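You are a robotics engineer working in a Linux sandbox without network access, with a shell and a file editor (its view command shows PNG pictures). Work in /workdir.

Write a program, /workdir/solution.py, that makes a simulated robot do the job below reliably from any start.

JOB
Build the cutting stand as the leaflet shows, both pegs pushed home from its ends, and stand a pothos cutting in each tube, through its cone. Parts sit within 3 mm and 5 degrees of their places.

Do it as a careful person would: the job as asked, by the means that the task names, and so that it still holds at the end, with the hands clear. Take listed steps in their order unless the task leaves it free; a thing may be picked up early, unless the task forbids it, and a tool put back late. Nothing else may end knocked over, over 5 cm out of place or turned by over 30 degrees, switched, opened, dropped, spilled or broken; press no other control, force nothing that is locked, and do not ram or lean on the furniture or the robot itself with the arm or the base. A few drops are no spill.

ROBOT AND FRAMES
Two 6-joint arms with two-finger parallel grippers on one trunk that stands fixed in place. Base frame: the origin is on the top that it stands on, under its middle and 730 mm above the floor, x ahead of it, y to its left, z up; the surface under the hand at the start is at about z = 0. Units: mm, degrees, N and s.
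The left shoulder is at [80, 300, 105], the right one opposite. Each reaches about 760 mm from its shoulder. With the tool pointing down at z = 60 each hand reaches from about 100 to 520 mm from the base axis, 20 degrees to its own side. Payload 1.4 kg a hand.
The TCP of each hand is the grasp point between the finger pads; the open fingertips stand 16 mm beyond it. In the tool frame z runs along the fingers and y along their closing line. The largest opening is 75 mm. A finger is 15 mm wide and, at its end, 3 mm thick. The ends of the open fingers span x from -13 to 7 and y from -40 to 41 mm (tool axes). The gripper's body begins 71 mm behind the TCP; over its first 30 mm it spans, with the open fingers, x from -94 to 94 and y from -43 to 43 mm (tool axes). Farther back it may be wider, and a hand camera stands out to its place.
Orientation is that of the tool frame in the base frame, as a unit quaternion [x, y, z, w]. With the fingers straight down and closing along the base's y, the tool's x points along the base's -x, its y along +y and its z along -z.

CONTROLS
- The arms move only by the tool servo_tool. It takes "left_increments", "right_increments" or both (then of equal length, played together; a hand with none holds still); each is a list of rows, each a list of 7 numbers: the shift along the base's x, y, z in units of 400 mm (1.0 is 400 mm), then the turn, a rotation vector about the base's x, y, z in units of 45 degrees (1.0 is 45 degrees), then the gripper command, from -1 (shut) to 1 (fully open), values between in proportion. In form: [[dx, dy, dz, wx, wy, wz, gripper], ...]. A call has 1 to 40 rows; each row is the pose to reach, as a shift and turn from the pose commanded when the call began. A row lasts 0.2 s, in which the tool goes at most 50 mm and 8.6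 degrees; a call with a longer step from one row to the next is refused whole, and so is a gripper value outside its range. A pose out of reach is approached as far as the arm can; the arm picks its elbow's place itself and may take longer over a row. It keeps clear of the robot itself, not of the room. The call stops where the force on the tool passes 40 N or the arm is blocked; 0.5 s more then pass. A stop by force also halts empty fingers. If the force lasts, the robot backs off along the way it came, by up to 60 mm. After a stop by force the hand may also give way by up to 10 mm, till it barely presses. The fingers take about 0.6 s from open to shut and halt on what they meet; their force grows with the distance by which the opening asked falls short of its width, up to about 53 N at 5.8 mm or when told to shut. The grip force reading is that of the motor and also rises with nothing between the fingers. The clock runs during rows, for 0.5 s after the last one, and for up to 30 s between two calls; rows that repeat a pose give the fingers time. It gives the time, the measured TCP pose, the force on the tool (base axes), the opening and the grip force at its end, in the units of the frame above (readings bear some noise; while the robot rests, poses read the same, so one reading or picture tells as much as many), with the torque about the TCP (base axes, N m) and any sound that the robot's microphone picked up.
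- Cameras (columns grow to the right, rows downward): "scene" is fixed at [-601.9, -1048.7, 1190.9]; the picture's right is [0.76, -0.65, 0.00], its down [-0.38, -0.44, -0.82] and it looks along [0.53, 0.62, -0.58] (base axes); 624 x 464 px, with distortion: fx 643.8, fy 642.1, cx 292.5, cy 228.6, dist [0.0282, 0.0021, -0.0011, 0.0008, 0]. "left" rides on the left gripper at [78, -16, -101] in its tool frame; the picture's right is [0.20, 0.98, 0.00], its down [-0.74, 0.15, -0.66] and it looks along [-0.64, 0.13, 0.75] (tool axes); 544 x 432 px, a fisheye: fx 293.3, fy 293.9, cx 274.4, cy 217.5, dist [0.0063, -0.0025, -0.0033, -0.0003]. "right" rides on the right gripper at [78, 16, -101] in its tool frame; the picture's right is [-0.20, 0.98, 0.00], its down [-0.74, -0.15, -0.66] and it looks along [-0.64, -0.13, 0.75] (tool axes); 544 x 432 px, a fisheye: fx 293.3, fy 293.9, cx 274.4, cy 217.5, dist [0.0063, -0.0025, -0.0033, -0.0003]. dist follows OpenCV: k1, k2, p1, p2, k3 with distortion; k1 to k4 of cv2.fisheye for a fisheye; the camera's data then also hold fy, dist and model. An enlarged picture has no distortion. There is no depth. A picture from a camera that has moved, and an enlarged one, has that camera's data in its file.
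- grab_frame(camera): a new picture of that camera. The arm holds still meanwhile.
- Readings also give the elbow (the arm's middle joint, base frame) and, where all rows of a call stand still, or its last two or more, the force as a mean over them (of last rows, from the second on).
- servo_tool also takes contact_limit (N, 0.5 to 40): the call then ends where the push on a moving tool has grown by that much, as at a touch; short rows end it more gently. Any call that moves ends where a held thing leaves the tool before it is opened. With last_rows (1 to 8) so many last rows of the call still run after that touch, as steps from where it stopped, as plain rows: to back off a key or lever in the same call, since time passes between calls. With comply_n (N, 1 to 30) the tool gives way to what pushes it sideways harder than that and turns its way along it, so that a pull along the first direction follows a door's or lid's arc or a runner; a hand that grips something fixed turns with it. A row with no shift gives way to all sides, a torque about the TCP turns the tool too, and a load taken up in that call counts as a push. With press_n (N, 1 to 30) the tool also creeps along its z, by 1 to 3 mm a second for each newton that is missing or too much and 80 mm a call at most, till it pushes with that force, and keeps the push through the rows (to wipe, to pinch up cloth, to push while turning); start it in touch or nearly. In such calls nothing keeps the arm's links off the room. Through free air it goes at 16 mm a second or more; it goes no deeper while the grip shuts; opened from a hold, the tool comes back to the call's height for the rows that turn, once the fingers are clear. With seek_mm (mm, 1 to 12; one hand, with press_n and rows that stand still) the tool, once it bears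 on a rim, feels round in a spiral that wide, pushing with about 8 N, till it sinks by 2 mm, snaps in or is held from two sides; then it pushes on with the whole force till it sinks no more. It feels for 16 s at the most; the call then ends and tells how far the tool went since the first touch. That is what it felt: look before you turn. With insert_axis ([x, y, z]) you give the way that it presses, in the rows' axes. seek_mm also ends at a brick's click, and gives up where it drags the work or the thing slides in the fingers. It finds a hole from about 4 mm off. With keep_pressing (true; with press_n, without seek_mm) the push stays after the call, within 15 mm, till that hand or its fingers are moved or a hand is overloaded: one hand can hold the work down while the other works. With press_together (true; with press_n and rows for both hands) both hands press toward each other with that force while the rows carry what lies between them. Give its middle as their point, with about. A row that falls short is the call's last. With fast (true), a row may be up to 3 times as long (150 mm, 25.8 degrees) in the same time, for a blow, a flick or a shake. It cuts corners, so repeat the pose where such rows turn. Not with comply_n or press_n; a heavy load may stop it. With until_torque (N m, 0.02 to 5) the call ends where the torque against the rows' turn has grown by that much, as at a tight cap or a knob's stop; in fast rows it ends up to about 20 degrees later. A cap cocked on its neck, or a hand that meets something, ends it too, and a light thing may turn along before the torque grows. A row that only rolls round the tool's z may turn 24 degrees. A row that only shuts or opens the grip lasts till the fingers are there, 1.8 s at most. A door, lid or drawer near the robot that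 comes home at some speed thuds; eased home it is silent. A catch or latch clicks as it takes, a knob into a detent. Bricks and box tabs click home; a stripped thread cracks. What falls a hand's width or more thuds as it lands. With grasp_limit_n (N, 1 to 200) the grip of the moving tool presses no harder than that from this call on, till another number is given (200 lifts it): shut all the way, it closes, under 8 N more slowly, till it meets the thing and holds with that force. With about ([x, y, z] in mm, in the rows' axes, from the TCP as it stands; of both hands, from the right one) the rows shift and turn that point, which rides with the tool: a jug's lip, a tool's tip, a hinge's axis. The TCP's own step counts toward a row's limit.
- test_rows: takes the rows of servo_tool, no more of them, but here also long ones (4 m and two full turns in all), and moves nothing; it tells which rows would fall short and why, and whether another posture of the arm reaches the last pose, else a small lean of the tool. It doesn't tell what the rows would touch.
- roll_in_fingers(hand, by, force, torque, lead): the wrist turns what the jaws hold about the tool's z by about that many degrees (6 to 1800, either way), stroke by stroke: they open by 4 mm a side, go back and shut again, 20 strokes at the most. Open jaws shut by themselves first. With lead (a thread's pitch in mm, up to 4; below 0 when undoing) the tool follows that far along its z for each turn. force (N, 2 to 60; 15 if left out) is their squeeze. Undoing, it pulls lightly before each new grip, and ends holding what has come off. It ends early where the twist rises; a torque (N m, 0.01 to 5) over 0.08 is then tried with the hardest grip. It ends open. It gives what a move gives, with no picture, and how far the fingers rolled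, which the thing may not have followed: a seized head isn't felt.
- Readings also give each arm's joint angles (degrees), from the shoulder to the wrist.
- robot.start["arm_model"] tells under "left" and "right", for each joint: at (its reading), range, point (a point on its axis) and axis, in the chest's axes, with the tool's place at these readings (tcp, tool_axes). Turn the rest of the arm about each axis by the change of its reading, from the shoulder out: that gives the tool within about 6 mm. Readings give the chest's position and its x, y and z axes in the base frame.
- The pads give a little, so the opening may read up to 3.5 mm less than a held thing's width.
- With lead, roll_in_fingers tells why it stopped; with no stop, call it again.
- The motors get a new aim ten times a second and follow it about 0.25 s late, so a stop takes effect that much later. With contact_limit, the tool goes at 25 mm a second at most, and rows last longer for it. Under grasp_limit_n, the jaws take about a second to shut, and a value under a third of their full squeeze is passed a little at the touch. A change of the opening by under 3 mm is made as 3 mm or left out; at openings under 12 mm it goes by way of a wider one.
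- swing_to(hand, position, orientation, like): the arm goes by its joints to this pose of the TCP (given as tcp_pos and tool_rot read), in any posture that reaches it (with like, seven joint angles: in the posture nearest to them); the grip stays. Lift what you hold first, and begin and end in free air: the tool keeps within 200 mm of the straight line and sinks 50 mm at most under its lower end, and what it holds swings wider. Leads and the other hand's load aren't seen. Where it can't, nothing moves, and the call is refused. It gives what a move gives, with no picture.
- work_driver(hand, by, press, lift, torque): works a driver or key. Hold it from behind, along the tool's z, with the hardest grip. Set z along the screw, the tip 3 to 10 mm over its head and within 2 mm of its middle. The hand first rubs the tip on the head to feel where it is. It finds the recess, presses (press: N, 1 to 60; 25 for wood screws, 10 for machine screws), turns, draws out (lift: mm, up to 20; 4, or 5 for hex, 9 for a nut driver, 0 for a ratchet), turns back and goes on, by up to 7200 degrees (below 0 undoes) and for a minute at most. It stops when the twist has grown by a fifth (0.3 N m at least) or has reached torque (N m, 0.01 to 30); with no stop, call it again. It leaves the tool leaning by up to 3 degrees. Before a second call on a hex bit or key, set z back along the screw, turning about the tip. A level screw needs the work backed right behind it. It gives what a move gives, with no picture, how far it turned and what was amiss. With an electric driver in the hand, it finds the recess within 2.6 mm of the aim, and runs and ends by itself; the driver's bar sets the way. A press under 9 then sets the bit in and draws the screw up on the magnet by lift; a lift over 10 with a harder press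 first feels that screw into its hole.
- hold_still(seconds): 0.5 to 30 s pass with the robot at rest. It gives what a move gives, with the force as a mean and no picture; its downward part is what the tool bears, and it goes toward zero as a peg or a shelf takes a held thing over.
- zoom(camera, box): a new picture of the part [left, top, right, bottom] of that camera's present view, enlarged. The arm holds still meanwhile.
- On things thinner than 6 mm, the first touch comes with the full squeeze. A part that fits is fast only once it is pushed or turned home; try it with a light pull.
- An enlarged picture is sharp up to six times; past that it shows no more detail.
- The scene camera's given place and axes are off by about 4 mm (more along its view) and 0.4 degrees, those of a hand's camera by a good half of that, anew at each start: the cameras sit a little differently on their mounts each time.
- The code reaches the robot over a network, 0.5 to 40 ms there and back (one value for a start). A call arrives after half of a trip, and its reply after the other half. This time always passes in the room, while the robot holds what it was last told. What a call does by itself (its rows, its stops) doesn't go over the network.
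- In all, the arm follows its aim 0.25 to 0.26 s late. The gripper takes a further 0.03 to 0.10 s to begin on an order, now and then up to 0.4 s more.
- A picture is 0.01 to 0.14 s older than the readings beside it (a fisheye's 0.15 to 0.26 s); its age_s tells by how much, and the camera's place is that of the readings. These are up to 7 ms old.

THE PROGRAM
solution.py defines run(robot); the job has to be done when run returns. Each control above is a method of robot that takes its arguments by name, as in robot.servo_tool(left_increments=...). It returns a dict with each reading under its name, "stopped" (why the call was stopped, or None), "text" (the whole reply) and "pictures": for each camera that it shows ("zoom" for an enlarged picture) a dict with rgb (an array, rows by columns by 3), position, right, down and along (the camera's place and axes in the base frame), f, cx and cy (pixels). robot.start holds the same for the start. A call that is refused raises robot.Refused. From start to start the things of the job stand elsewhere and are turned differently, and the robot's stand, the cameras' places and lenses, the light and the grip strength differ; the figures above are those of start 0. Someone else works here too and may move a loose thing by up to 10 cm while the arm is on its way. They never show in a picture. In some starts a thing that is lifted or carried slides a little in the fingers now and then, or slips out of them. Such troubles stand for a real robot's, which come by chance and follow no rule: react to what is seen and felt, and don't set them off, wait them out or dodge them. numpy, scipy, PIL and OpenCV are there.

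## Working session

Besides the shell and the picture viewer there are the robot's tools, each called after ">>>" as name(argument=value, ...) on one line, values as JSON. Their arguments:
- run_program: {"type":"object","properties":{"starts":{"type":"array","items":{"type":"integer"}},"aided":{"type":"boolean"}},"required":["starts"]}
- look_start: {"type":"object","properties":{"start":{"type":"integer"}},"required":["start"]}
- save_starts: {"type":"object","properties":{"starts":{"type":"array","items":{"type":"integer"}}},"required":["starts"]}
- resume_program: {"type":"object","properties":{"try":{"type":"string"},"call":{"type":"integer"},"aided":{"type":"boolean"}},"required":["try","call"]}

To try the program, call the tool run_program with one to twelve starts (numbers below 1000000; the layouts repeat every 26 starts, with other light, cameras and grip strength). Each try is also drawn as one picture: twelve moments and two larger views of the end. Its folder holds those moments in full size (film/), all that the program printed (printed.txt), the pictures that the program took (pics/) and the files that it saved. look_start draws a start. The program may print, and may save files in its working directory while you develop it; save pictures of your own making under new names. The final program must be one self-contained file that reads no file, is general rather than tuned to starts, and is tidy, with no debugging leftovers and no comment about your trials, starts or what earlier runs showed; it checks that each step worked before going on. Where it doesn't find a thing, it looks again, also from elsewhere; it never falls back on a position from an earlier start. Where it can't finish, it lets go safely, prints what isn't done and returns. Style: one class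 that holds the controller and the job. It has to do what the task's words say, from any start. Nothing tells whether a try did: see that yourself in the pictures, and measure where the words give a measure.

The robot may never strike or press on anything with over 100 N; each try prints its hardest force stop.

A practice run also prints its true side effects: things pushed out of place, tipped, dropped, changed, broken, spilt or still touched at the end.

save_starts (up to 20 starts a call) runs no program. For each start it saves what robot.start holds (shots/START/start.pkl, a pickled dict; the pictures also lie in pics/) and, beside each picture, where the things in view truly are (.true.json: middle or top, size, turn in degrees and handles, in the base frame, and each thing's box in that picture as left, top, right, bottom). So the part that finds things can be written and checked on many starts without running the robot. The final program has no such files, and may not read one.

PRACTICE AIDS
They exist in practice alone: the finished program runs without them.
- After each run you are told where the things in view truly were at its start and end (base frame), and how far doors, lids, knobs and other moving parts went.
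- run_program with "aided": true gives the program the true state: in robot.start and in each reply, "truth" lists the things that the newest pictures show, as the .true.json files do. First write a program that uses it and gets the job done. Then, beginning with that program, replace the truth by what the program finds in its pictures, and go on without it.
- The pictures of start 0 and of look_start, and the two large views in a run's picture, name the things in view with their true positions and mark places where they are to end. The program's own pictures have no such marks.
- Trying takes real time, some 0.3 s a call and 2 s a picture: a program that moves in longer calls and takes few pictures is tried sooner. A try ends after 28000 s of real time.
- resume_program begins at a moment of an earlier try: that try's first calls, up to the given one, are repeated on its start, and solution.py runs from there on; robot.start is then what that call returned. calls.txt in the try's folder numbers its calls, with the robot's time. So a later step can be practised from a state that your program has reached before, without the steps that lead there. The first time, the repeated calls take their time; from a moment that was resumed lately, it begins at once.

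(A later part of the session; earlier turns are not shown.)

```bash
cd /workdir; sed -n 950,1330p core.py
```

```text
        self.lenses = robot.start['pictures']
        self.arms = {}
        for hand, side in SIDE.items():
            arm = self.arms[hand] = Record(
                nominal=shift(60, 300 * side), errors=ERROR_MEAN.copy(), spring=np.zeros(6), bearing=np.zeros(6), play=0.0,
                opening=FULL_OPENING, asked=FULL_OPENING, held=None, grip=None, move=None, read=None)
            arm.foot = arm.nominal
            arm.read = self.read_joints(hand)
            arm.mount = inverse(frames(arm.nominal, arm.read)[-1]) @ camera_pose(self.lenses[hand])
        self.scene_pose = camera_pose(self.lenses['scene'])
        self.things, self.serial, self.board = [], 0, None
        self.room, self.searching = POLE + moved(WALL, shift(x=705)), False
        self.tabletop = grid((60,), (-330, 330))

    # ------------------------------------------------------------ where the arms are

    def read_joints(self, hand):
        """The motors' angles, sharpened by the finer reading of the TCP."""
        q, side, foot = self.reply[hand + '_joint angles'], -SIDE[hand], self.arms[hand].nominal
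        a = np.array([side * q[0], q[1], q[3], q[4], side * (q[5] - 90), side * q[6]])
        places = frames(foot, a + 0.01 * np.eye(7, 6, -1))[-1][:, :3, 3]
        J = (places[1:] - places[0]).T / 0.01
        return a + np.linalg.solve(J.T @ J + 2 * np.eye(6), J.T @ (self.reply[hand + '_tcp_pos'] - places[0]))

    def joints(self, hand):
        """The true angles of the links."""
        arm = self.arms[hand]
        return arm.read + joint_errors(arm.errors, arm.read, self.payload(hand)) + np.eye(6)[0] * arm.play * arm.errors[PLAY]

    def payload(self, hand):
        held = self.arms[hand].held
        return WEIGHTS.get(held.kind, 0.0) if held else 0.0

    def tool(self, hand, a=None):
        return frames(self.arms[hand].foot, self.joints(hand) if a is None else a)[-1]

    def camera(self, hand, a=None):
        arm = self.arms[hand]
        return self.tool(hand, a) @ arm.mount @ twist(arm.errors[MOUNT])

    def solve(self, hand, T):
        return joints_for(self.arms[hand].foot, T)

    def slack(self, hand, a):
        """Degrees left to the nearest joint limit or to the stretched arm; negative beyond reach."""
        a = a - self.arms[hand].errors[ZEROS]
        return np.nan_to_num(np.minimum(np.minimum(a - LOW, HIGH - a).min(-1), (a[..., 2] - 22) / 2), nan=-99)

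    def arm_solids(self, hand, camera=True, a=None, opening=None):
        links = frames(self.arms[hand].foot, self.joints(hand) if a is None else a)
        bodies = LINKS + [hand_solids(hand, opening or self.arms[hand].opening, camera)]
        return [s for body, T in zip(bodies, links) for s in moved(body, T)]

    # ------------------------------------------------------------ where the things are

    def add(self, kind, T, host=None):
        self.serial += 1
        self.things.append(Record(serial=self.serial, kind=kind, T=T, host=host, seat=None, views=None, lost=False, moves=0, mishaps=0))
        return self.things[-1]

    def put(self, thing, T):
        """Notes a new pose for a thing and for all that sits in it."""
        for other in self.things:
            if other.host is thing:
                other.T = T @ inverse(thing.T) @ other.T
        thing.T = T

    def solids(self, things):
        return [s for t in things for s in moved(SHAPES[t.kind].solids, t.T)]

    def known(self, *without):
        return [t for t in self.things if not t.lost and t not in without]

    def blockers(self, *without):
        return [s for t in self.known(*without) for s in moved(SHAPES[t.kind].opaque, t.T, -0.6)]

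    def other_arm(self, hand, parked_if_free):
        other = OTHER[hand]
        return self.arm_solids(other, a=parked(other) if parked_if_free and not self.arms[other].held else None)

    def obstacles(self, hand, without=(), other_parked=False):
        things = [t for t in self.things if t is not self.arms[hand].held and t not in without]
        unseen = LOW_THINGS * self.searching + TALL_THINGS * bool(self.missing('leaflet') or self.missing('carton'))
        return self.room + unseen + self.solids(things) + moved(self.other_arm(hand, other_parked), np.eye(4), 8)

    # ------------------------------------------------------------ keeping clear

    def clearance(self, *arguments, **options):
        return self.gaps(*arguments, **options).min(1)

    def gaps(self, hand, a, obstacles, opening=None, load=None, floor=0.0, far=40.0):
        """For each posture, the gaps between the arm with its load and each obstacle; the last one is to the table and itself."""
        if len(a) > 300:
            return np.concatenate([self.gaps(hand, half, obstacles, opening, load, floor, far) for half in np.array_split(a, 2)])
        out = np.full((len(a), len(obstacles) + 1), float(far))
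        if not len(a):
            return out
        arm = self.arms[hand]
        links = frames(arm.foot, a)
        tip = hand_balls(hand, arm.opening if opening is None else opening)
        tip = tip if load is None else np.vstack([tip, load])
        bodies = LINK_BALLS[1:] + [tip]
        points = np.concatenate([apply(T, b[:, :3]) for T, b in zip(links[1:], bodies)], 1)
        radii = np.concatenate([b[:, 3] for b in bodies])
        gaps = np.minimum(points[..., 2] - radii - floor, far)
        for T, link in zip(links[:3], LINKS):
            local = apply(inverse(T) @ links[-1], tip[:, :3]).reshape(-1, 3)
            gap = np.min([distance(s, local) for s in link], 0).reshape(len(a), -1) - tip[:, 3] - 6
            gap[:, (tip[:, 2] < -90) & (tip[:, 0] < 0) & (link is LINKS[2])] = far
            gaps[:, -len(tip):] = np.minimum(gaps[:, -len(tip):], gap)
        out[:, -1] = gaps.min(1)
        points, radii = points.reshape(-1, 3), np.tile(radii, len(a))
        x, y, z = np.ascontiguousarray(points.T)
        reach = radii + far
        for s, column in zip(obstacles, out.T):
            (cx, cy, cz), (ex, ey, ez) = s.T[:3, 3], abs(s.T[:3, :3]) @ s.half
            i = np.flatnonzero(abs(y - cy) < ey + reach)
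            i = i[(abs(z[i] - cz) < ez + reach[i]) & (abs(x[i] - cx) < ex + reach[i])]
            if len(i):
                np.minimum.at(column, i // gaps.shape[1], distance(s, points[i]) - radii[i])
        return out

    def load(self, hand):
        arm = self.arms[hand]
        return balls(moved(SHAPES[arm.held.kind].solids, arm.grip), 9) if arm.held else None

    def travel_of(self, hand, a):
        """The length of each step of a chain of postures, at the part of the hand that goes farthest."""
        marks = apply(self.tool(hand, a), [(0, 0, 16), (90, 0, -105), (-95, 0, -170)])
        return norm(np.diff(marks, axis=0)).max(1)

    def between(self, hand, a, b, step=14):
        length = self.travel_of(hand, np.linspace(a, b, 6)).sum()
        return np.linspace(a, b, int(length / step) + 2)

    def rising(self, hand, a, height):
        """Postures that take the TCP straight up, the hand leaning outward only as far as the joints ask."""
        T, out, lean = self.tool(hand, a), [a], 0.0
        sideways = turn('z', a[0])
        for z in np.arange(10, height + 9.9, 10):
            leans = lean + np.arange(0, 9)
            poses = shift(*T[:3, 3]) @ shift(z=z) @ sideways @ turn('y', -leans) @ inverse(sideways) @ shift(*-T[:3, 3]) @ T
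            options = self.solve(hand, poses)
            fine = np.flatnonzero(self.slack(hand, options) >= min(5, self.slack(hand, a) - 0.5))
            if not len(fine):
                break
            lean = leans[fine[0]]
            out.append(options[fine[0]])
        return np.array(out)

    def escaping(self, hand, a, obstacles, load):
        """Postures that take the hand, step by step, to where it has the most room, and then up."""
        out, steps = [a], shift(*10 * unit(grid((-1, 0, 1), (-1, 0, 1), (1, 0.1))).T)
        for _ in range(10):
            options = self.solve(hand, steps @ self.tool(hand, out[-1]))
            options = options[self.slack(hand, options) >= min(2, self.slack(hand, a))]
            gaps = self.clearance(hand, options, obstacles, load=load)
            if not len(options) or gaps.max() > 35:
                break
            out.append(options[gaps.argmax()])
        return np.array(out[:-1] + list(self.rising(hand, out[-1], 80)))

    def find_way(self, hand, goal):
        """A chain of postures to the goal, clear of everything known, and its gaps; None if there is no way."""
        start, obstacles, load = self.joints(hand), self.obstacles(hand), self.load(hand)
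        ends = self.gaps(hand, np.array([start, goal]), obstacles, load=load)
        if ends[1].min() < -3:
            return None
        ends = np.minimum(ends, np.maximum(ends.min(1, keepdims=True), 4)) - 2
        ups = [self.rising(hand, a, 160) for a in (start, goal)]

        def drawn_in(a, share):
            return a + share * (np.array([a[0], -15, 68, 68, 0, a[5]]) - a)

        def routes():
            yield [start, goal]
            for i, j in ((0, 5), (5, 0), (5, 5), (10, 10), (16, 16)):
                yield [*ups[0][:i + 1:2], *ups[1][:j + 1:2][::-1]]
            for s, t in ((0.3, 0.3), (0.6, 0.6), (1, 0.4), (0.4, 1), (1, 1)):
                yield [start, drawn_in(start, s), drawn_in(goal, t), goal]
            outs = [self.escaping(hand, a, obstacles, load) for a in (start, goal)]
            yield from ([*first, *last[::-1]] for first in (ups[0][:9], outs[0]) for last in (ups[1][:9], outs[1]))
            for _ in range(50):
                first, last = (up[:self.rng.integers(1, 18):2] if self.rng.random() < 0.5 else out for up, out in zip(ups, outs))
                vias = [drawn_in(a, self.rng.uniform(0.1, 1)) + self.rng.normal(size=6) * (12, 10, 10, 15, 20, 30) for a in (first[-1], last[-1])]
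                yield [*first, *np.clip(vias, LOW + (8, 8, 35, 8, 8, 8), HIGH - 8), *last[::-1]]

        for margin, slope in ((30, 0.25), (14, 0.06)):
            for route in routes():
                a = np.vstack([start] + [self.between(hand, p, q)[1:] for p, q in zip(route, route[1:])])
                gone = np.r_[0, np.cumsum(self.travel_of(hand, a))][:, None]
                need = np.minimum(margin, np.minimum(ends[0] + slope * gone, ends[1] + slope * (gone[-1] - gone)))
                if (self.gaps(hand, a[1::4], obstacles, load=load) >= need[1::4]).all():
                    gaps = self.gaps(hand, a, obstacles, load=load)
                    if (gaps >= need).all():
                        return a[1:], gaps[1:].min(1)
        return None

    # ------------------------------------------------------------ moving

    def bearing(self, hand, a):
        """How far the aims have to lead the motors to bear the held thing."""
        out = np.zeros(np.shape(a))
        out[..., 1:5] = GIVE[1:5] * (gravity_torques(a) - gravity_torques(a, self.payload(hand)))
        return out

    def command(self, hand, aims, **options):
        """Sends aims, given as motor angles, one a row; arm.spring is how far the last aim leads the motors besides the bearing."""
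        arm = self.arms[hand]
        chain, halts = np.clip(aims + self.bearing(hand, aims), LOW + 0.3, HIGH - 0.3), 0
        while len(chain):
            start = arm.read + arm.spring + arm.bearing
            chain = in_short_steps(np.vstack([start, chain]))
            start, poses = frames(arm.nominal, start)[-1], frames(arm.nominal, chain[:40])[-1]
            turns = untwist(poses @ inverse(start))[:, 3:]
            count = 1 + np.cumprod(norm(np.diff(turns, axis=0)) < 8.5).sum()
            rows = np.c_[(poses - start)[:, :3, 3] / 400, turns / 45, np.full(len(poses), 2 * arm.asked / FULL_OPENING - 1)]
            due = self.reply['time_s'] + 0.2 * count
            self.take_reply(self.robot.servo_tool(**{hand + '_increments': rows[:count].tolist()}, **options))
            stopped, lag = self.reply['stopped'], abs(chain[:count] - arm.read).max(1)
            halted = bool(stopped) or self.reply['time_s'] < due or lag[-1] > 25
            halts += halted
            arm.bearing = self.bearing(hand, arm.read) * (not halted)
            arm.spring = (chain[count - 1] - arm.read - arm.bearing) * (not halted)
            if arm.held and not self.holds(arm.move):
                self.lose(hand)
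            if stopped and 'left the tool' not in stopped or halts > 4:
                raise RuntimeError(f'the {hand} arm was stopped: {stopped or "it falls short of its aims"}')
            chain = chain[lag.argmin() + 1 if halted else count:] if arm.held or not stopped else ()

    def lose(self, hand):
        """Notes that a thing has left the hand, and where it is likely to have landed."""
        arm = self.arms[hand]
        thing, arm.held = arm.held, None
        below = [T for T in (arm.move.take.stations[0], arm.move.leave.stations[0] @ arm.move.turn) if norm((T - thing.T)[:2, 3]) < 20]
        thing.T, thing.lost = below[0] if below else shift(z=-corners(self.solids([thing]))[:, 2].min()) @ thing.T, True
        thing.host = self.host_of(thing)
        self.set_fingers(hand, arm.move.part.opening)
        raise RuntimeError(f'the {thing.kind} slipped out of the {hand} hand')

    def take_reply(self, reply):
        self.reply = reply
        for hand, arm in self.arms.items():
            before, arm.read = arm.read, self.read_joints(hand)
            arm.spring = arm.spring + before - arm.read
            arm.play = np.clip(arm.play - (arm.read[0] - before[0]) / arm.errors[PLAY], -1, 1)
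            arm.opening = reply[hand + '_grip_width']
            if arm.held:
                arm.held.T = self.tool(hand) @ arm.grip

    def motor_angles(self, hand, a):
        return a - joint_errors(self.arms[hand].errors, a, self.payload(hand))

    def follow(self, hand, postures, speed):
        """Goes through a chain of postures, easing in and out, with the aims ahead by the friction."""
        arm = self.arms[hand]
        postures = np.vstack([self.joints(hand), postures])
        turns = norm(untwist(inverse(self.tool(hand, postures[:-1])) @ self.tool(hand, postures[1:]))[:, 3:])
        clock = np.r_[0, np.cumsum(np.maximum(self.travel_of(hand, postures) / speed, turns / 26) + 1e-6)]
        count = int(clock[-1] / 0.2) + 3
        pace = np.minimum(np.minimum(np.arange(1, count + 1), np.arange(count, 0, -1)), 3)
        times = np.r_[0, np.cumsum(pace)] / pace.sum() * clock[-1]
        a = self.motor_angles(hand, np.array([np.interp(times, clock, column) for column in postures.T]).T)
        lead, aims = np.clip(arm.spring, -FRICTION, FRICTION), []
        for last, now in zip(a, a[1:]):
            lead = np.clip(lead + 3 * (now - last), -0.8 * FRICTION, 0.8 * FRICTION)
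            aims.append(now + lead)
        self.command(hand, np.array(aims))

    def go(self, hand, goal):
        """Goes to a posture, slowly where the way is narrow."""
        way = self.find_way(hand, goal) or self.back_off(hand) and self.find_way(hand, goal)
        if way:
            self.follow(hand, way[0], np.clip(5 * way[1], 45, 190))
        return bool(way)

    def back_off(self, hand):
        """Takes a hand out of a tight spot, if it is in one and can gain room."""
        obstacles, load = self.obstacles(hand), self.load(hand)
        a = self.escaping(hand, self.joints(hand), obstacles, load)
        gaps = self.clearance(hand, a, obstacles, load=load)
        last = gaps[:np.cumprod(gaps >= min(gaps[0] - 2, 5)).sum()].argmax()
        gains = gaps[0] < 12 and gaps[last] > gaps[0] + 5
        if gains:
            self.follow(hand, a[1:last + 1], 40)
        return gains

    def go_to(self, hand, T):
        if not (self.park(OTHER[hand]) and self.go(hand, self.reach(hand, T))):
            raise RuntimeError(f'the {hand} arm finds no free way')

    def reach(self, hand, poses):
        a = self.solve(hand, poses)
        if np.isnan(a).any():
            raise RuntimeError(f'the {hand} arm cannot reach that far')
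        return a

    def glide(self, hand, T, speed=35):
        """Takes the tool to a pose on the straight way."""
        here = self.tool(hand)
        step = untwist(inverse(here) @ T)
        shares = np.linspace(0, 1, int(max(norm(step[:3]) / 4, norm(step[3:]) / 2)) + 2)[1:, None]
        self.follow(hand, self.reach(hand, here @ twist(shares * step)), speed)

    def wiggle(self, hand, postures, strengths=GENTLE):
        """Goes through postures, one a row, with a shake that overcomes the friction of the joints and of a tight fit."""
        shake = (strengths * (-1) ** np.arange(len(strengths)))[:, None] * SHAKE
        self.command(hand, self.motor_angles(hand, postures) + shake)
        self.arms[hand].play = 0.0

    def pressing(self, hand, poses, point, force):
        """The postures to aim at, so that the tool stays at these poses while a point of it presses with a force."""
        a = self.reach(hand, poses)
        levers = np.stack([apply(self.tool(hand, a + d), point) - apply(poses, point) for d in 0.01 * np.eye(6)], -2) / np.radians(10)
        return a + GIVE * (levers * np.asarray(force)[..., None, :]).sum(-1)

    def settle(self, hand, T, tolerance=1.2, points=((0, 0, 0),), tries=3):
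        """Shakes the joints free of their friction, in free air, until these points of the tool are where the pose puts them."""
        arm = self.arms[hand]
        for _ in range(tries):
            self.wiggle(hand, self.reach(hand, T), FADING)
            arm.spring *= np.interp(abs(arm.spring), (0.2, 0.8), (0.65, 0.15))
            if norm(apply(self.tool(hand), points) - apply(T, points)).max() < tolerance:
                return True
        return False

    def set_fingers(self, hand, opening, **options):
        arm = self.arms[hand]
        arm.asked = opening
        self.command(hand, np.tile(arm.read + arm.spring, (4, 1)), **options)

    def park(self, hand):
        """Takes a free hand out of the way."""
        return bool(self.arms[hand].held) or abs(self.joints(hand) - parked(hand)).max() < 4 or self.go(hand, parked(hand))

    def begin_search(self):
        """Lifts both hands, as far as there is a free way up, and from now on keeps them above anything that may stand on the table."""
        self.searching, top = False, 200 if self.board else 270
        for hand in SIDE:
            start, obstacles, ways = self.joints(hand), self.obstacles(hand, [t for t in self.things if t.lost]), []
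            for a in ([start], self.escaping(hand, start, obstacles, None)) if self.tool(hand)[2, 3] < top - 10 else ():
                a = np.vstack([a, self.rising(hand, a[-1], top - self.tool(hand, a[-1])[2, 3])[1:]])
                gaps = self.gaps(hand, a, obstacles)
                ways.append(a[:np.cumprod((gaps >= np.minimum(gaps[0] - 2, 5)).all(1)).sum()])
            a = max(ways, key=lambda a: min(self.tool(hand, a[-1])[2, 3], top - 20), default=[start])
            if len(a) > 1:
                self.follow(hand, a[1:], 80)
        self.searching = True

    # ------------------------------------------------------------ looking

    def look(self, camera, points=None, pad=10, frame=None):
        """An enlarged picture that holds the points."""
        lens = self.lenses[camera]
        size = np.array(lens['rgb'].shape[1::-1])
        C = self.scene_pose if camera == 'scene' else self.camera(camera)
        if frame is None:
            uv = lens_pixels(lens, apply(inverse(C), points))
            low, high = np.clip(uv.min(0) - pad, 0, size - 60), np.clip(uv.max(0) + pad, 60, size)
            grow = np.maximum(130 - (high - low), 0) / 2
            frame = np.r_[np.maximum(low - grow, 0), np.minimum(high + grow, size)]
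        reply = self.robot.zoom(camera=camera, box=[int(v) for v in frame])
        blockers = [s for hand in SIDE for s in moved(self.arm_solids(hand, hand != camera), np.eye(4), 1 if hand == camera else 5)]
        return make_view(reply['pictures']['zoom'], C, blockers + POLE, 0 if points is None else 0.2)

    def in_sight(self, hand, a, points, blockers=(), frame=(15, 15, 529, 417)):
        """For each posture, which of the points the hand's camera would see."""
        arm = self.arms[hand]
        tool, C = self.tool(hand, a), self.camera(hand, a)
        uv = lens_pixels(self.lenses[hand], apply(inverse(C), points))
        seen = (uv > frame[:2]).all(-1) & (uv < frame[2:]).all(-1)
        local = apply(inverse(tool), points).reshape(-1, 3)
        seen &= ~hidden(arm.mount[:3, 3], local, hand_solids(hand, arm.opening, False)).reshape(seen.shape)
        links = frames(arm.foot, a)
        for k in np.flatnonzero(seen.any(1)) if blockers else ():
            body = moved(LINKS[0], links[0][k]) + moved(LINKS[1][:1], links[1][k])
            seen[k, seen[k]] = ~hidden(C[k, :3, 3], points[seen[k]], body + blockers)
        return seen

    def tour(self, hand, postures):
        """Goes to each of the postures in turn, the nearest first, and rests there."""
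```

```bash
cd /workdir; sed -n 1330,1680p core.py
```

```text
        """Goes to each of the postures in turn, the nearest first, and rests there."""
        if postures:
            self.park(OTHER[hand])
        while postures:
            here = self.joints(hand)
            if self.go(hand, postures.pop(int(np.argmin([abs(a - here).max() for a in postures])))):
                self.take_reply(self.robot.hold_still(seconds=0.5))
                yield

    def scan(self, region, count, views):
        """So many more views that each spot of a region has been seen from above, and several times."""
        spots = grid(np.arange(max(region[0][0], 60), min(region[1][0], 730), 45),
                     np.arange(max(region[0][1], -820), min(region[1][1], 830), 45), (0, 100.0))
        for solid in self.solids([t for t in self.known() if t is self.board]):
            spots[distance(solid, spots) <= 0, 2] = 26

        def quality(C):
            sight = spots - C[..., None, :3, 3]
            return np.clip(-1.4 * unit(sight)[..., 2] - 0.2, 0, 1) * np.clip(450 / norm(sight), 0, 1)

        blockers, options, worth = POLE + self.blockers(), [], []
        for hand in SIDE:
            a = self.rng.uniform((-110, -45, 40, 20, -80, -140), (110, 50, 150, 130, 80, 140), (4000, 6)).clip(LOW + 5, HIGH - 5)
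            a = a[(self.tool(hand, a)[:, 2, 3] > 150) & (self.camera(hand, a)[:, 2, 2] < -0.5)][:700]
            a = a[self.clearance(hand, a, self.obstacles(hand, other_parked=True)) > 30]
            options += [(hand, posture) for posture in a]
            worth.append(self.in_sight(hand, a, spots, blockers, WIDE) * quality(self.camera(hand, a)))
        worth, chosen = np.vstack(worth), []
        seen = sum((shows(v, spots, blockers) * quality(v.C) for v in views), np.zeros(len(spots)))
        for _ in range(count):
            chosen.append((worth @ 0.15 ** seen).argmax())
            seen += worth[chosen[-1]]
            worth[chosen[-1]] = 0
        return [self.look(hand, frame=WIDE) for hand in SIDE
                for _ in self.tour(hand, [options[i][1] for i in chosen if options[i][0] == hand])]

    def viewpoints(self, hand, points, count, blockers, steep):
        """Postures from which the hand's camera sees the points from close by and from different sides, and what the worst one costs."""
        arm, middle, n = self.arms[hand], points.mean(0), 12000
        uniform = self.rng.uniform
        eye = shift(*middle) @ turn('z', uniform(0, 360, n)) @ turn('y', uniform(0, 90, n)) @ shift(z=uniform(170, 430, n))
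        C = eye @ turn('x', 180) @ turn('z', uniform(0, 360, n)) @ turn('x', uniform(-32, -5, n)) @ turn('y', uniform(-28, 28, n))
        a = self.solve(hand, C @ inverse(arm.mount @ twist(arm.errors[MOUNT])))
        sight = C[:, :3, 3] - middle
        cost = norm(sight) / 100 + abs(np.degrees(np.arcsin(unit(sight)[:, 2])) - steep) / 15 + abs(a - self.joints(hand)).max(1) / 100
        i = np.flatnonzero((self.slack(hand, a) > 4) & (self.tool(hand, a)[:, 2, 3] > 70 + 70 * self.searching))
        i = i[np.argsort(cost[i])[:1200]]
        i = i[self.clearance(hand, a[i], self.obstacles(hand, other_parked=True)) > 30][:300]
        if len(i) < count:
            return list(a[i]), 99 - len(i)
        cost, chosen = cost[i] + 6 * (1 - self.in_sight(hand, a[i], points, blockers + POLE + self.other_arm(hand, True)).mean(1)), []
        for _ in range(count):
            worst = cost.min()
            chosen.append(i[cost.argmin()])
            cost = cost + 1.5 / (0.05 + norm(unit(sight[i]) - unit(sight[chosen[-1]]))) ** 1.5
        return list(a[chosen]), worst

    def close_views(self, points, count, blockers, steep=50):
        """Close views of the points, by the free hand that sees them best."""
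        plans = {hand: self.viewpoints(hand, points, count, blockers, steep) for hand in SIDE if not self.arms[hand].held}
        hand = min(plans, key=lambda hand: plans[hand][1])
        return [self.look(hand, points) for _ in self.tour(hand, plans[hand][0])]

    # ------------------------------------------------------------ calibration

    def board_in_camera(self, hand, errors, read, play, board):
        arm = self.arms[hand]
        a = read + joint_errors(errors, read) + np.eye(6)[0] * play[..., None] * errors[PLAY]
        return inverse(frames(arm.nominal @ twist(errors[FOOT]), a)[-1] @ arm.mount @ twist(errors[MOUNT])) @ board

    def calibration_postures(self, hand, board, count):
        """Postures with the board in sight that together tell the most about the arm's errors."""
        arm = self.arms[hand]
        toward = np.degrees(np.arctan2(*(board - arm.nominal)[1::-1, 3]))
        a = self.rng.uniform((toward - 65, -35, 30, -30, -70, -105), (toward + 65, 65, 135, 80, 70, 105), (6000, 6))
        a = a[(self.tool(hand, a)[:, 2, 3] > 140) & (self.tool(hand, a)[:, 0, 3] > 60)]
        marks = apply(board, grid(span(200, 100), (-48, 48), (24,)))
        a = a[self.in_sight(hand, a, marks).mean(1) > 0.75][:400]
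        a = a[self.clearance(hand, a, self.obstacles(hand, other_parked=True)) > 30]
        seen = self.board_in_camera(hand, arm.errors, a, np.zeros(len(a)), board)
        J = np.stack([untwist(inverse(seen) @ self.board_in_camera(hand, arm.errors + d, a, np.zeros(len(a)), board))
                      for d in np.diag(ERROR_SPREAD) * 0.01], -1) * 100
        J /= np.array([0.4, 0.4, 0.6, 0.3, 0.1, 0.1])[:, None] * (0.3 + norm(seen[:, :3, 3]) / 400)[:, None, None]
        chosen, known = [], np.eye(len(ERROR_SPREAD))
        for _ in range(min(count, len(a))):
            gain = np.linalg.slogdet(np.eye(6) + J @ np.linalg.inv(known) @ np.swapaxes(J, 1, 2))[1]
            gain[chosen] = -9
            chosen.append(gain.argmax())
            known = known + J[chosen[-1]].T @ J[chosen[-1]]
        return list(a[chosen])

    def sight_board(self, hand, board, doubt):
        """Measures the board from where the hand's camera is, whose aim may be off by doubt degrees."""
        arm, form = self.arms[hand], SHAPES['board']
        view = self.look(hand, apply(board, corners(form.solids)), 10 + 4 * doubt)
        turns = grid(*[span(doubt, max(doubt / 8, 0.5))] * 3)
        poses = view.C @ twist(np.c_[0 * turns, turns]) @ inverse(view.C) @ board
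        found = best_fit([view], form, board, poses, match(view, form, board, poses, 6), (40, 40, 40, 15, 15, 15))
        if found.share < 0.7 or found.count < 80:
            return None
        doubts = np.linalg.inv(found.information / 0.5 ** 2 + 1e-4 * np.eye(6)) + np.diag([0.2, 0.2, 0.2, 0.25, 0.04, 0.04]) ** 2
        return Record(hand=hand, read=arm.read, play=arm.play, seen=inverse(view.C) @ found.T,
                      weight=np.linalg.cholesky(np.linalg.inv(doubts)).T)

    def adjust(self, sightings, guess):
        """Finds both arms' errors and the board's place from all sightings of the board."""
        n = len(ERROR_MEAN)
        spread = np.r_[ERROR_SPREAD, ERROR_SPREAD, 12, 12, 2]
        mean = np.r_[ERROR_MEAN, ERROR_MEAN, guess[:2, 3], yaw_of(guess)]
        groups = [(k, hand, {key: np.array([getattr(s, key) for s in sightings if s.hand == hand]) for key in ('read', 'play', 'seen', 'weight')})
                  for k, hand in enumerate(SIDE) if any(s.hand == hand for s in sightings)]

        def misses(x):
            return np.concatenate([(g['weight'] @ untwist(inverse(g['seen']) @ self.board_in_camera(
                hand, x[k * n:k * n + n], g['read'], g['play'], flat(*x[-3:])))[..., None])[..., 0] for k, hand, g in groups])

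        x = mean.copy()
        for scale in (100, 12, 5, 4):
            miss = misses(x)
            J = np.stack([(misses(x + d) - miss).ravel() for d in np.diag(spread) * 0.01], -1) * 100
            weight = np.repeat(1 / (1 + (norm(miss) / scale) ** 2), 6)
            x += spread * np.linalg.solve(J.T @ (J * weight[:, None]) + np.eye(len(x)), -J.T @ (weight * miss.ravel()) - (x - mean) / spread)
        for k, arm in enumerate(self.arms.values()):
            arm.errors = x[k * n:k * n + n]
            arm.foot = arm.nominal @ twist(arm.errors[FOOT])
        return flat(*x[-3:])

    def calibrate(self, guess):
        sightings, board = [], guess
        for hand in SIDE:
            mine = 0
            for _ in self.tour(hand, self.calibration_postures(hand, board, 12)):
                sighting = self.sight_board(hand, board, 7 if mine < 3 else 3)
                if sighting:
                    sightings.append(sighting)
                    mine += 1
                    if mine in (3, 6):
                        board = self.adjust(sightings, guess)
            if mine < 5:
                raise RuntimeError(f'the {hand} camera could not find the base board')
        return self.adjust(sightings, guess)

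    # ------------------------------------------------------------ finding things

    def first_sight_of_board(self):
        """The board as the scene camera shows it; the arm on its side bows aside in case it hides the board."""
        views, form = [], SHAPES['board']
        hand = 'left' if self.scene_pose[1, 3] > 0 else 'right'
        self.park(OTHER[hand])
        for posture in (parked(hand), (95 * SIDE[hand], 25, 60, 60, 0, 0), (50 * SIDE[hand], 30, 60, 45, 0, 0)):
            self.go(hand, np.array(posture, float))
            views += [self.look('scene', grid((200, 580), (y - 230, y + 230), (0, 30)), 0) for y in (-300, 0, 300)]
            guesses = [(score, locate(views, form, T, 8, (8, 8, 8, 0.4, 0.4, 3))) for T, score in spot(views, form, TABLE, 4, [])]
            score, found = max(guesses, key=lambda guess: guess[0] * guess[1].share)
            if score > 0.55 and found.share > 0.7:
                break
        return flat(*found.T[:2, 3], yaw_of(found.T))

    def missing(self, kind):
        return INVENTORY[kind][0] - sum(t.kind == kind for t in self.things)

    def greens(self, views, wanted=None):
        """The green in the views, without that of the known cuttings other than the wanted one."""
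        cuttings = [t for t in self.known() if t.kind == 'cutting']
        printed = [s for t in self.things if t.kind in ('leaflet', 'carton') for s in moved(SHAPES[t.kind].solids[:1], t.T, 3)]
        blockers = self.blockers(*cuttings) + self.solids([t for t in self.known() if t.kind == 'tube'])
        maps = green_maps(views, blockers, None if wanted and wanted.T[2, 2] > 0.5 else printed)
        for thing in cuttings:
            for view, chart in zip(views, maps) if thing is not wanted else ():
                erase_cutting(view, [chart], thing.T)
        return maps

    def guesses(self, kind, views, region, count, rest=None, base=0.0):
        """Fits for things of a kind that the views may show and that are not known yet, the likeliest first."""
        if kind == 'cutting':
            standing = [t.T @ hole @ ANY_YAW for t in self.known() if t.kind == 'block' for hole in IN_BLOCK]
            for T, score in spot_cuttings(views, self.greens(views), region, count, standing, self.rng):
                yield Record(T=T, share=score - 0.2)
            return
        form, blockers, rigid = SHAPES[kind], self.blockers(), self.solids([t for t in self.known() if t.kind != 'cutting'])
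        for T, score in spot(views, form if rest is None else from_above(form, rest), region, count + 4, blockers, base):
            T = T if rest is None else T @ rest
            core = balls(moved(form.solids[:1], T), 12)[:, :3]
            if score > INVENTORY[kind][1] * (1 if rest is None else 0.5) and all(distance(s, core).min() > 0 for s in rigid):
                best = sorted(views, key=lambda v: -len(visible_edges(v, form, T, blockers)[0]))[:6]
                found = locate(best, form, T, 12 if kind in ('leaflet', 'carton') else 5, STANDING if rest is None else FALLEN, blockers)
                if rest is not None:
                    found.share *= min(found.count / norm(form.solids[0].half) / 2, 1)
                yield found

    def admit(self, kind, found):
        """Adds a thing that a fit has shown, after a closer look if the fit leaves doubt."""
        form, least = SHAPES[kind], INVENTORY[kind][2]
        if 0.6 * least < found.share < least + 0.08:
            views = self.close_views(corners(moved(form.solids, found.T)), 3, self.blockers())
            if not views:
                return
            if kind == 'cutting':
                T, score = fit_lying_cutting(views, self.greens(views), found.T, 5, self.rng)
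                found = Record(T=T, share=score - 0.2)
            else:
                found = locate(views, form, found.T, 4, STANDING, self.blockers())
        if found.share > least:
            thing = self.add(kind, found.T)
            thing.host = self.holder_of(thing)
            for content, offset in IN_RACK if kind == 'rack' else ():
                self.add(content, found.T @ offset, thing)

    def take_stock(self):
        """Looks over the table, from ever new sides, until nothing is missing."""
        self.begin_search()
        views = []
        for count in (30, 10, 10):
            views += self.scan(TABLE, count, views)
            for kind in filter(self.missing, SOUGHT):
                for found in self.guesses(kind, views, TABLE, self.missing(kind)):
                    self.admit(kind, found)
                    if not self.missing(kind):
                        break
            if not any(map(self.missing, SOUGHT)):
                break
        self.tabletop = np.vstack([self.tabletop, corners(self.solids(self.things))[:, :2]])
        self.room = POLE + moved(WALL, shift(x=max(705, self.tabletop[:, 0].max())))

    def survey(self):
        self.begin_search()
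        self.board = self.add('board', self.calibrate(self.first_sight_of_board()))
        self.take_stock()

    # ------------------------------------------------------------ planning

    def access(self, hand, thing, part, stations, turns, usable, hosts, ignored=()):
        """For each grip: what it costs to hold the thing, best turned, at all stations; and the open hand's way from the first."""
        grip, turned = grid(np.flatnonzero(usable), np.arange(len(turns))).T
        local = turns[turned] @ part.grips[grip]
        poses = stations[0] @ local
        others = self.obstacles(hand, [thing, *hosts, *ignored], True)
        fingers = hand_balls(hand, part.opening)

        def cost_at(poses):
            _, first, back = np.unique(poses.reshape(-1, 16).round(1) + 0, axis=0, return_index=True, return_inverse=True)
            a = self.solve(hand, poses[first])
            slack, cost = self.slack(hand, a), np.full(len(a), np.inf)
            low = apply(poses[first], fingers[:, :3])[..., 2].min(1)
            i = np.flatnonzero((slack > 1.5) & (low > -0.3))
            near = self.clearance(hand, a[i], self.solids(hosts), part.opening, floor=-1.5, far=6)
            i, near = i[near > 1], near[near > 1]
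            gap = self.clearance(hand, a[i], others, part.opening, floor=-20, far=20)
            cost[i] = np.where(gap > -2, 150 / np.maximum(gap + 5, 1) ** 2 + 1.5 / near + 8 / slack[i] + 0.01 * abs(a[i, 4]), np.inf)
            return cost[back.ravel()]

        def clear_of_thing(local):
            points = apply(local, fingers[:, :3]).reshape(-1, 3)
            gaps = np.min([distance(s, points) for s in SHAPES[thing.kind].solids], 0)
            return (gaps.reshape(len(local), -1) - fingers[:, 3]).min(1) > 1

        cost = np.zeros(len(poses))
        for station in stations:
            i = np.flatnonzero(np.isfinite(cost))
            cost[i] = np.maximum(cost[i], cost_at(station @ local[i])) if len(i) else 0
        best, ways = np.full(len(poses), np.inf), np.zeros((len(poses), 3))
        for back, up, along, length, extra in RETREATS:
            way = length * unit(up * np.eye(3)[2] + poses[:, :3, :3] @ (along, 0, -back))
            total = np.where(best > cost + extra + 1, cost + extra, np.inf)
            for share in (1, 0.6, 0.3, 0):
                i = np.flatnonzero(np.isfinite(total))
                if len(i):
                    away = shift(*(share * way[i]).T) @ poses[i]
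                    clear = clear_of_thing(inverse(stations[0] @ turns[turned[i]]) @ away)
                    total[i] += np.where(clear, cost_at(away) / 5 if share else 0, np.inf)
            ways[total < best], best = way[total < best], np.minimum(best, total)
        best += min(thing.mishaps, 3) * self.rng.uniform(0, 1, len(best))
        out = Record(cost=np.full(len(usable), np.inf), turn=np.zeros((len(usable), 4, 4)), way=np.zeros((len(usable), 3)), stations=stations)
        order = np.argsort(-best)
        out.cost[grip[order]], out.turn[grip[order]], out.way[grip[order]] = best[order], turns[turned[order]], ways[order]
        return out

    def usable(self, part, ways=None):
        """For each hand, the grips that serve these ways; without ways, all."""
        return {hand: np.isfinite(ways[hand].cost) if ways else np.ones(len(part.grips), bool) for hand in SIDE}

    def possible(self, ways):
        return any(np.isfinite(way.cost).any() for way in ways.values())

    def ways_to_take(self, thing, part, T, others=None, ignored=()):
        """How each hand can take a thing at T, or leave it there, by the grips that also serve the other ways."""
        hosts, lift, turns, way = [], np.array([0, 0, part.lift]), part.symmetry, ENTRIES[thing.kind]
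        if T is thing.T and thing.host is self.board:
            hosts, lift = self.stand(), (T @ way.frame)[:3, 2] * (way.depth + 12)
        elif T is thing.T and thing.host:
            hosts, lift = [thing.host], np.array([0, 0, max(part.lift, SHAPES[thing.host.kind].level + 10 - T[2, 3])])
        if thing.kind == 'cutting':
            turns = turn('z', [(np.degrees(np.arctan2(T[2, 1], T[2, 0])) + 7.5) % 15 - 7.5])
        stations = shift(*np.outer(lift, np.linspace(0, 1, int(norm(lift) / 45) + 2))) @ T
        return {hand: self.access(hand, thing, part, stations, turns, usable, hosts, ignored) for hand, usable in self.usable(part, others).items()}

    def ways_to_seat(self, thing, part, seat, others=None, ignored=()):
        turns, way = self.leaf_turns(seat) if thing.kind == 'cutting' else part.symmetry, ENTRIES[thing.kind]
        stations = self.before_seat(thing.kind, seat, np.linspace(way.last, way.depth + 12, int(way.depth / 45) + 2))
        stations = np.vstack([stations, [self.board.T @ way.lookout @ inverse(self.board.T) @ stations[-1]]])
        hosts = self.stand()
        return {hand: self.access(hand, thing, part, stations, turns, usable, hosts, ignored) for hand, usable in self.usable(part, others).items()}

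    def leaf_turns(self, seat):
        """The turns of a cutting in a seat that keep its leaf off the free seats and the other leaves."""
        others = [apply(inverse(self.board.T) @ t.T, (0, 35, 205)) for t in self.things if t.kind == 'cutting' and t.seat is not None]
        others = np.array(others + [other[:3, 3] for other in self.free_seats('cutting') if not np.array_equal(other, seat)])
        return ANY_YAW[norm(apply(seat @ ANY_YAW, (0, 50, 0))[:, None, :2] - others[:, :2]).min(1) > 42]

    def before_seat(self, kind, seat, gap, aside=np.eye(4)):
        """A part's pose on its way into a seat."""
        frame = ENTRIES[kind].frame
        return self.board.T @ seat @ frame @ shift(z=gap) @ aside @ inverse(frame)

    def best_move(self, thing, part, takes, leaves, seat=None):
        """The best hand and grip for both ends of a move; None if no grip serves both."""
        costs = {hand: part.cost + takes[hand].cost + leaves[hand].cost for hand in SIDE}
        hand = min(SIDE, key=lambda hand: costs[hand].min())
        i = costs[hand].argmin()
        if not np.isfinite(costs[hand][i]):
            return None
        take, leave = (Record(way=ways[hand].way[i], stations=ways[hand].stations) for ways in (takes, leaves))
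        turned = takes[hand].turn[i]
        return Record(cost=costs[hand][i], hand=hand, thing=thing, part=part, seat=seat, take=take, leave=leave,
                      grip=turned @ part.grips[i], turn=leaves[hand].turn[i] @ inverse(turned))

    def cheapest(self, moves, fair=FAIR_COST, count=1):
        """The cheapest of the moves, of which no more are worked out once so many have a fair cost."""
        found = []
        for move in filter(None, moves):
            found.append(move)
            if sum(m.cost < fair for m in found) == count:
                break
        return min(found, key=lambda m: m.cost, default=None)

    def free_places(self, thing, rest, near, avoided=()):
        """Poses in which a thing could rest on the bare table, amid where things were found; those first that are roomy and near a point."""
        n = 2000
        poses = flat(*self.rng.uniform((140, -660, 0), (580, 660, 360), (n, 3)).T) @ rest
        body = balls(SHAPES[thing.kind].solids, 14)
        points = apply(poses, body[:, :3]).reshape(-1, 3)
        feet = [s for arm in self.arms.values() for s in moved([drum(0, 100, 75)], arm.foot)]
        solids = self.room + feet + self.solids([t for t in self.things if t is not thing]) + list(avoided)
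        rim = ConvexHull(self.tabletop).equations
        inside = 30 - (points[:, :2] @ rim[:, :2].T + rim[:, 2]).max(1)
        room = (np.min([inside] + [distance(s, points) for s in solids], 0).reshape(n, -1) - body[:, 3]).min(1)
        far = norm(apply(poses, body[:, :3].mean(0))[:, :2] - near)
        order = np.argsort(far / 8 - np.minimum(room, 60) + self.rng.uniform(0, 25, n))
        return poses[order[room[order] > 15][:40]]

    def rests_for(self, thing):
```

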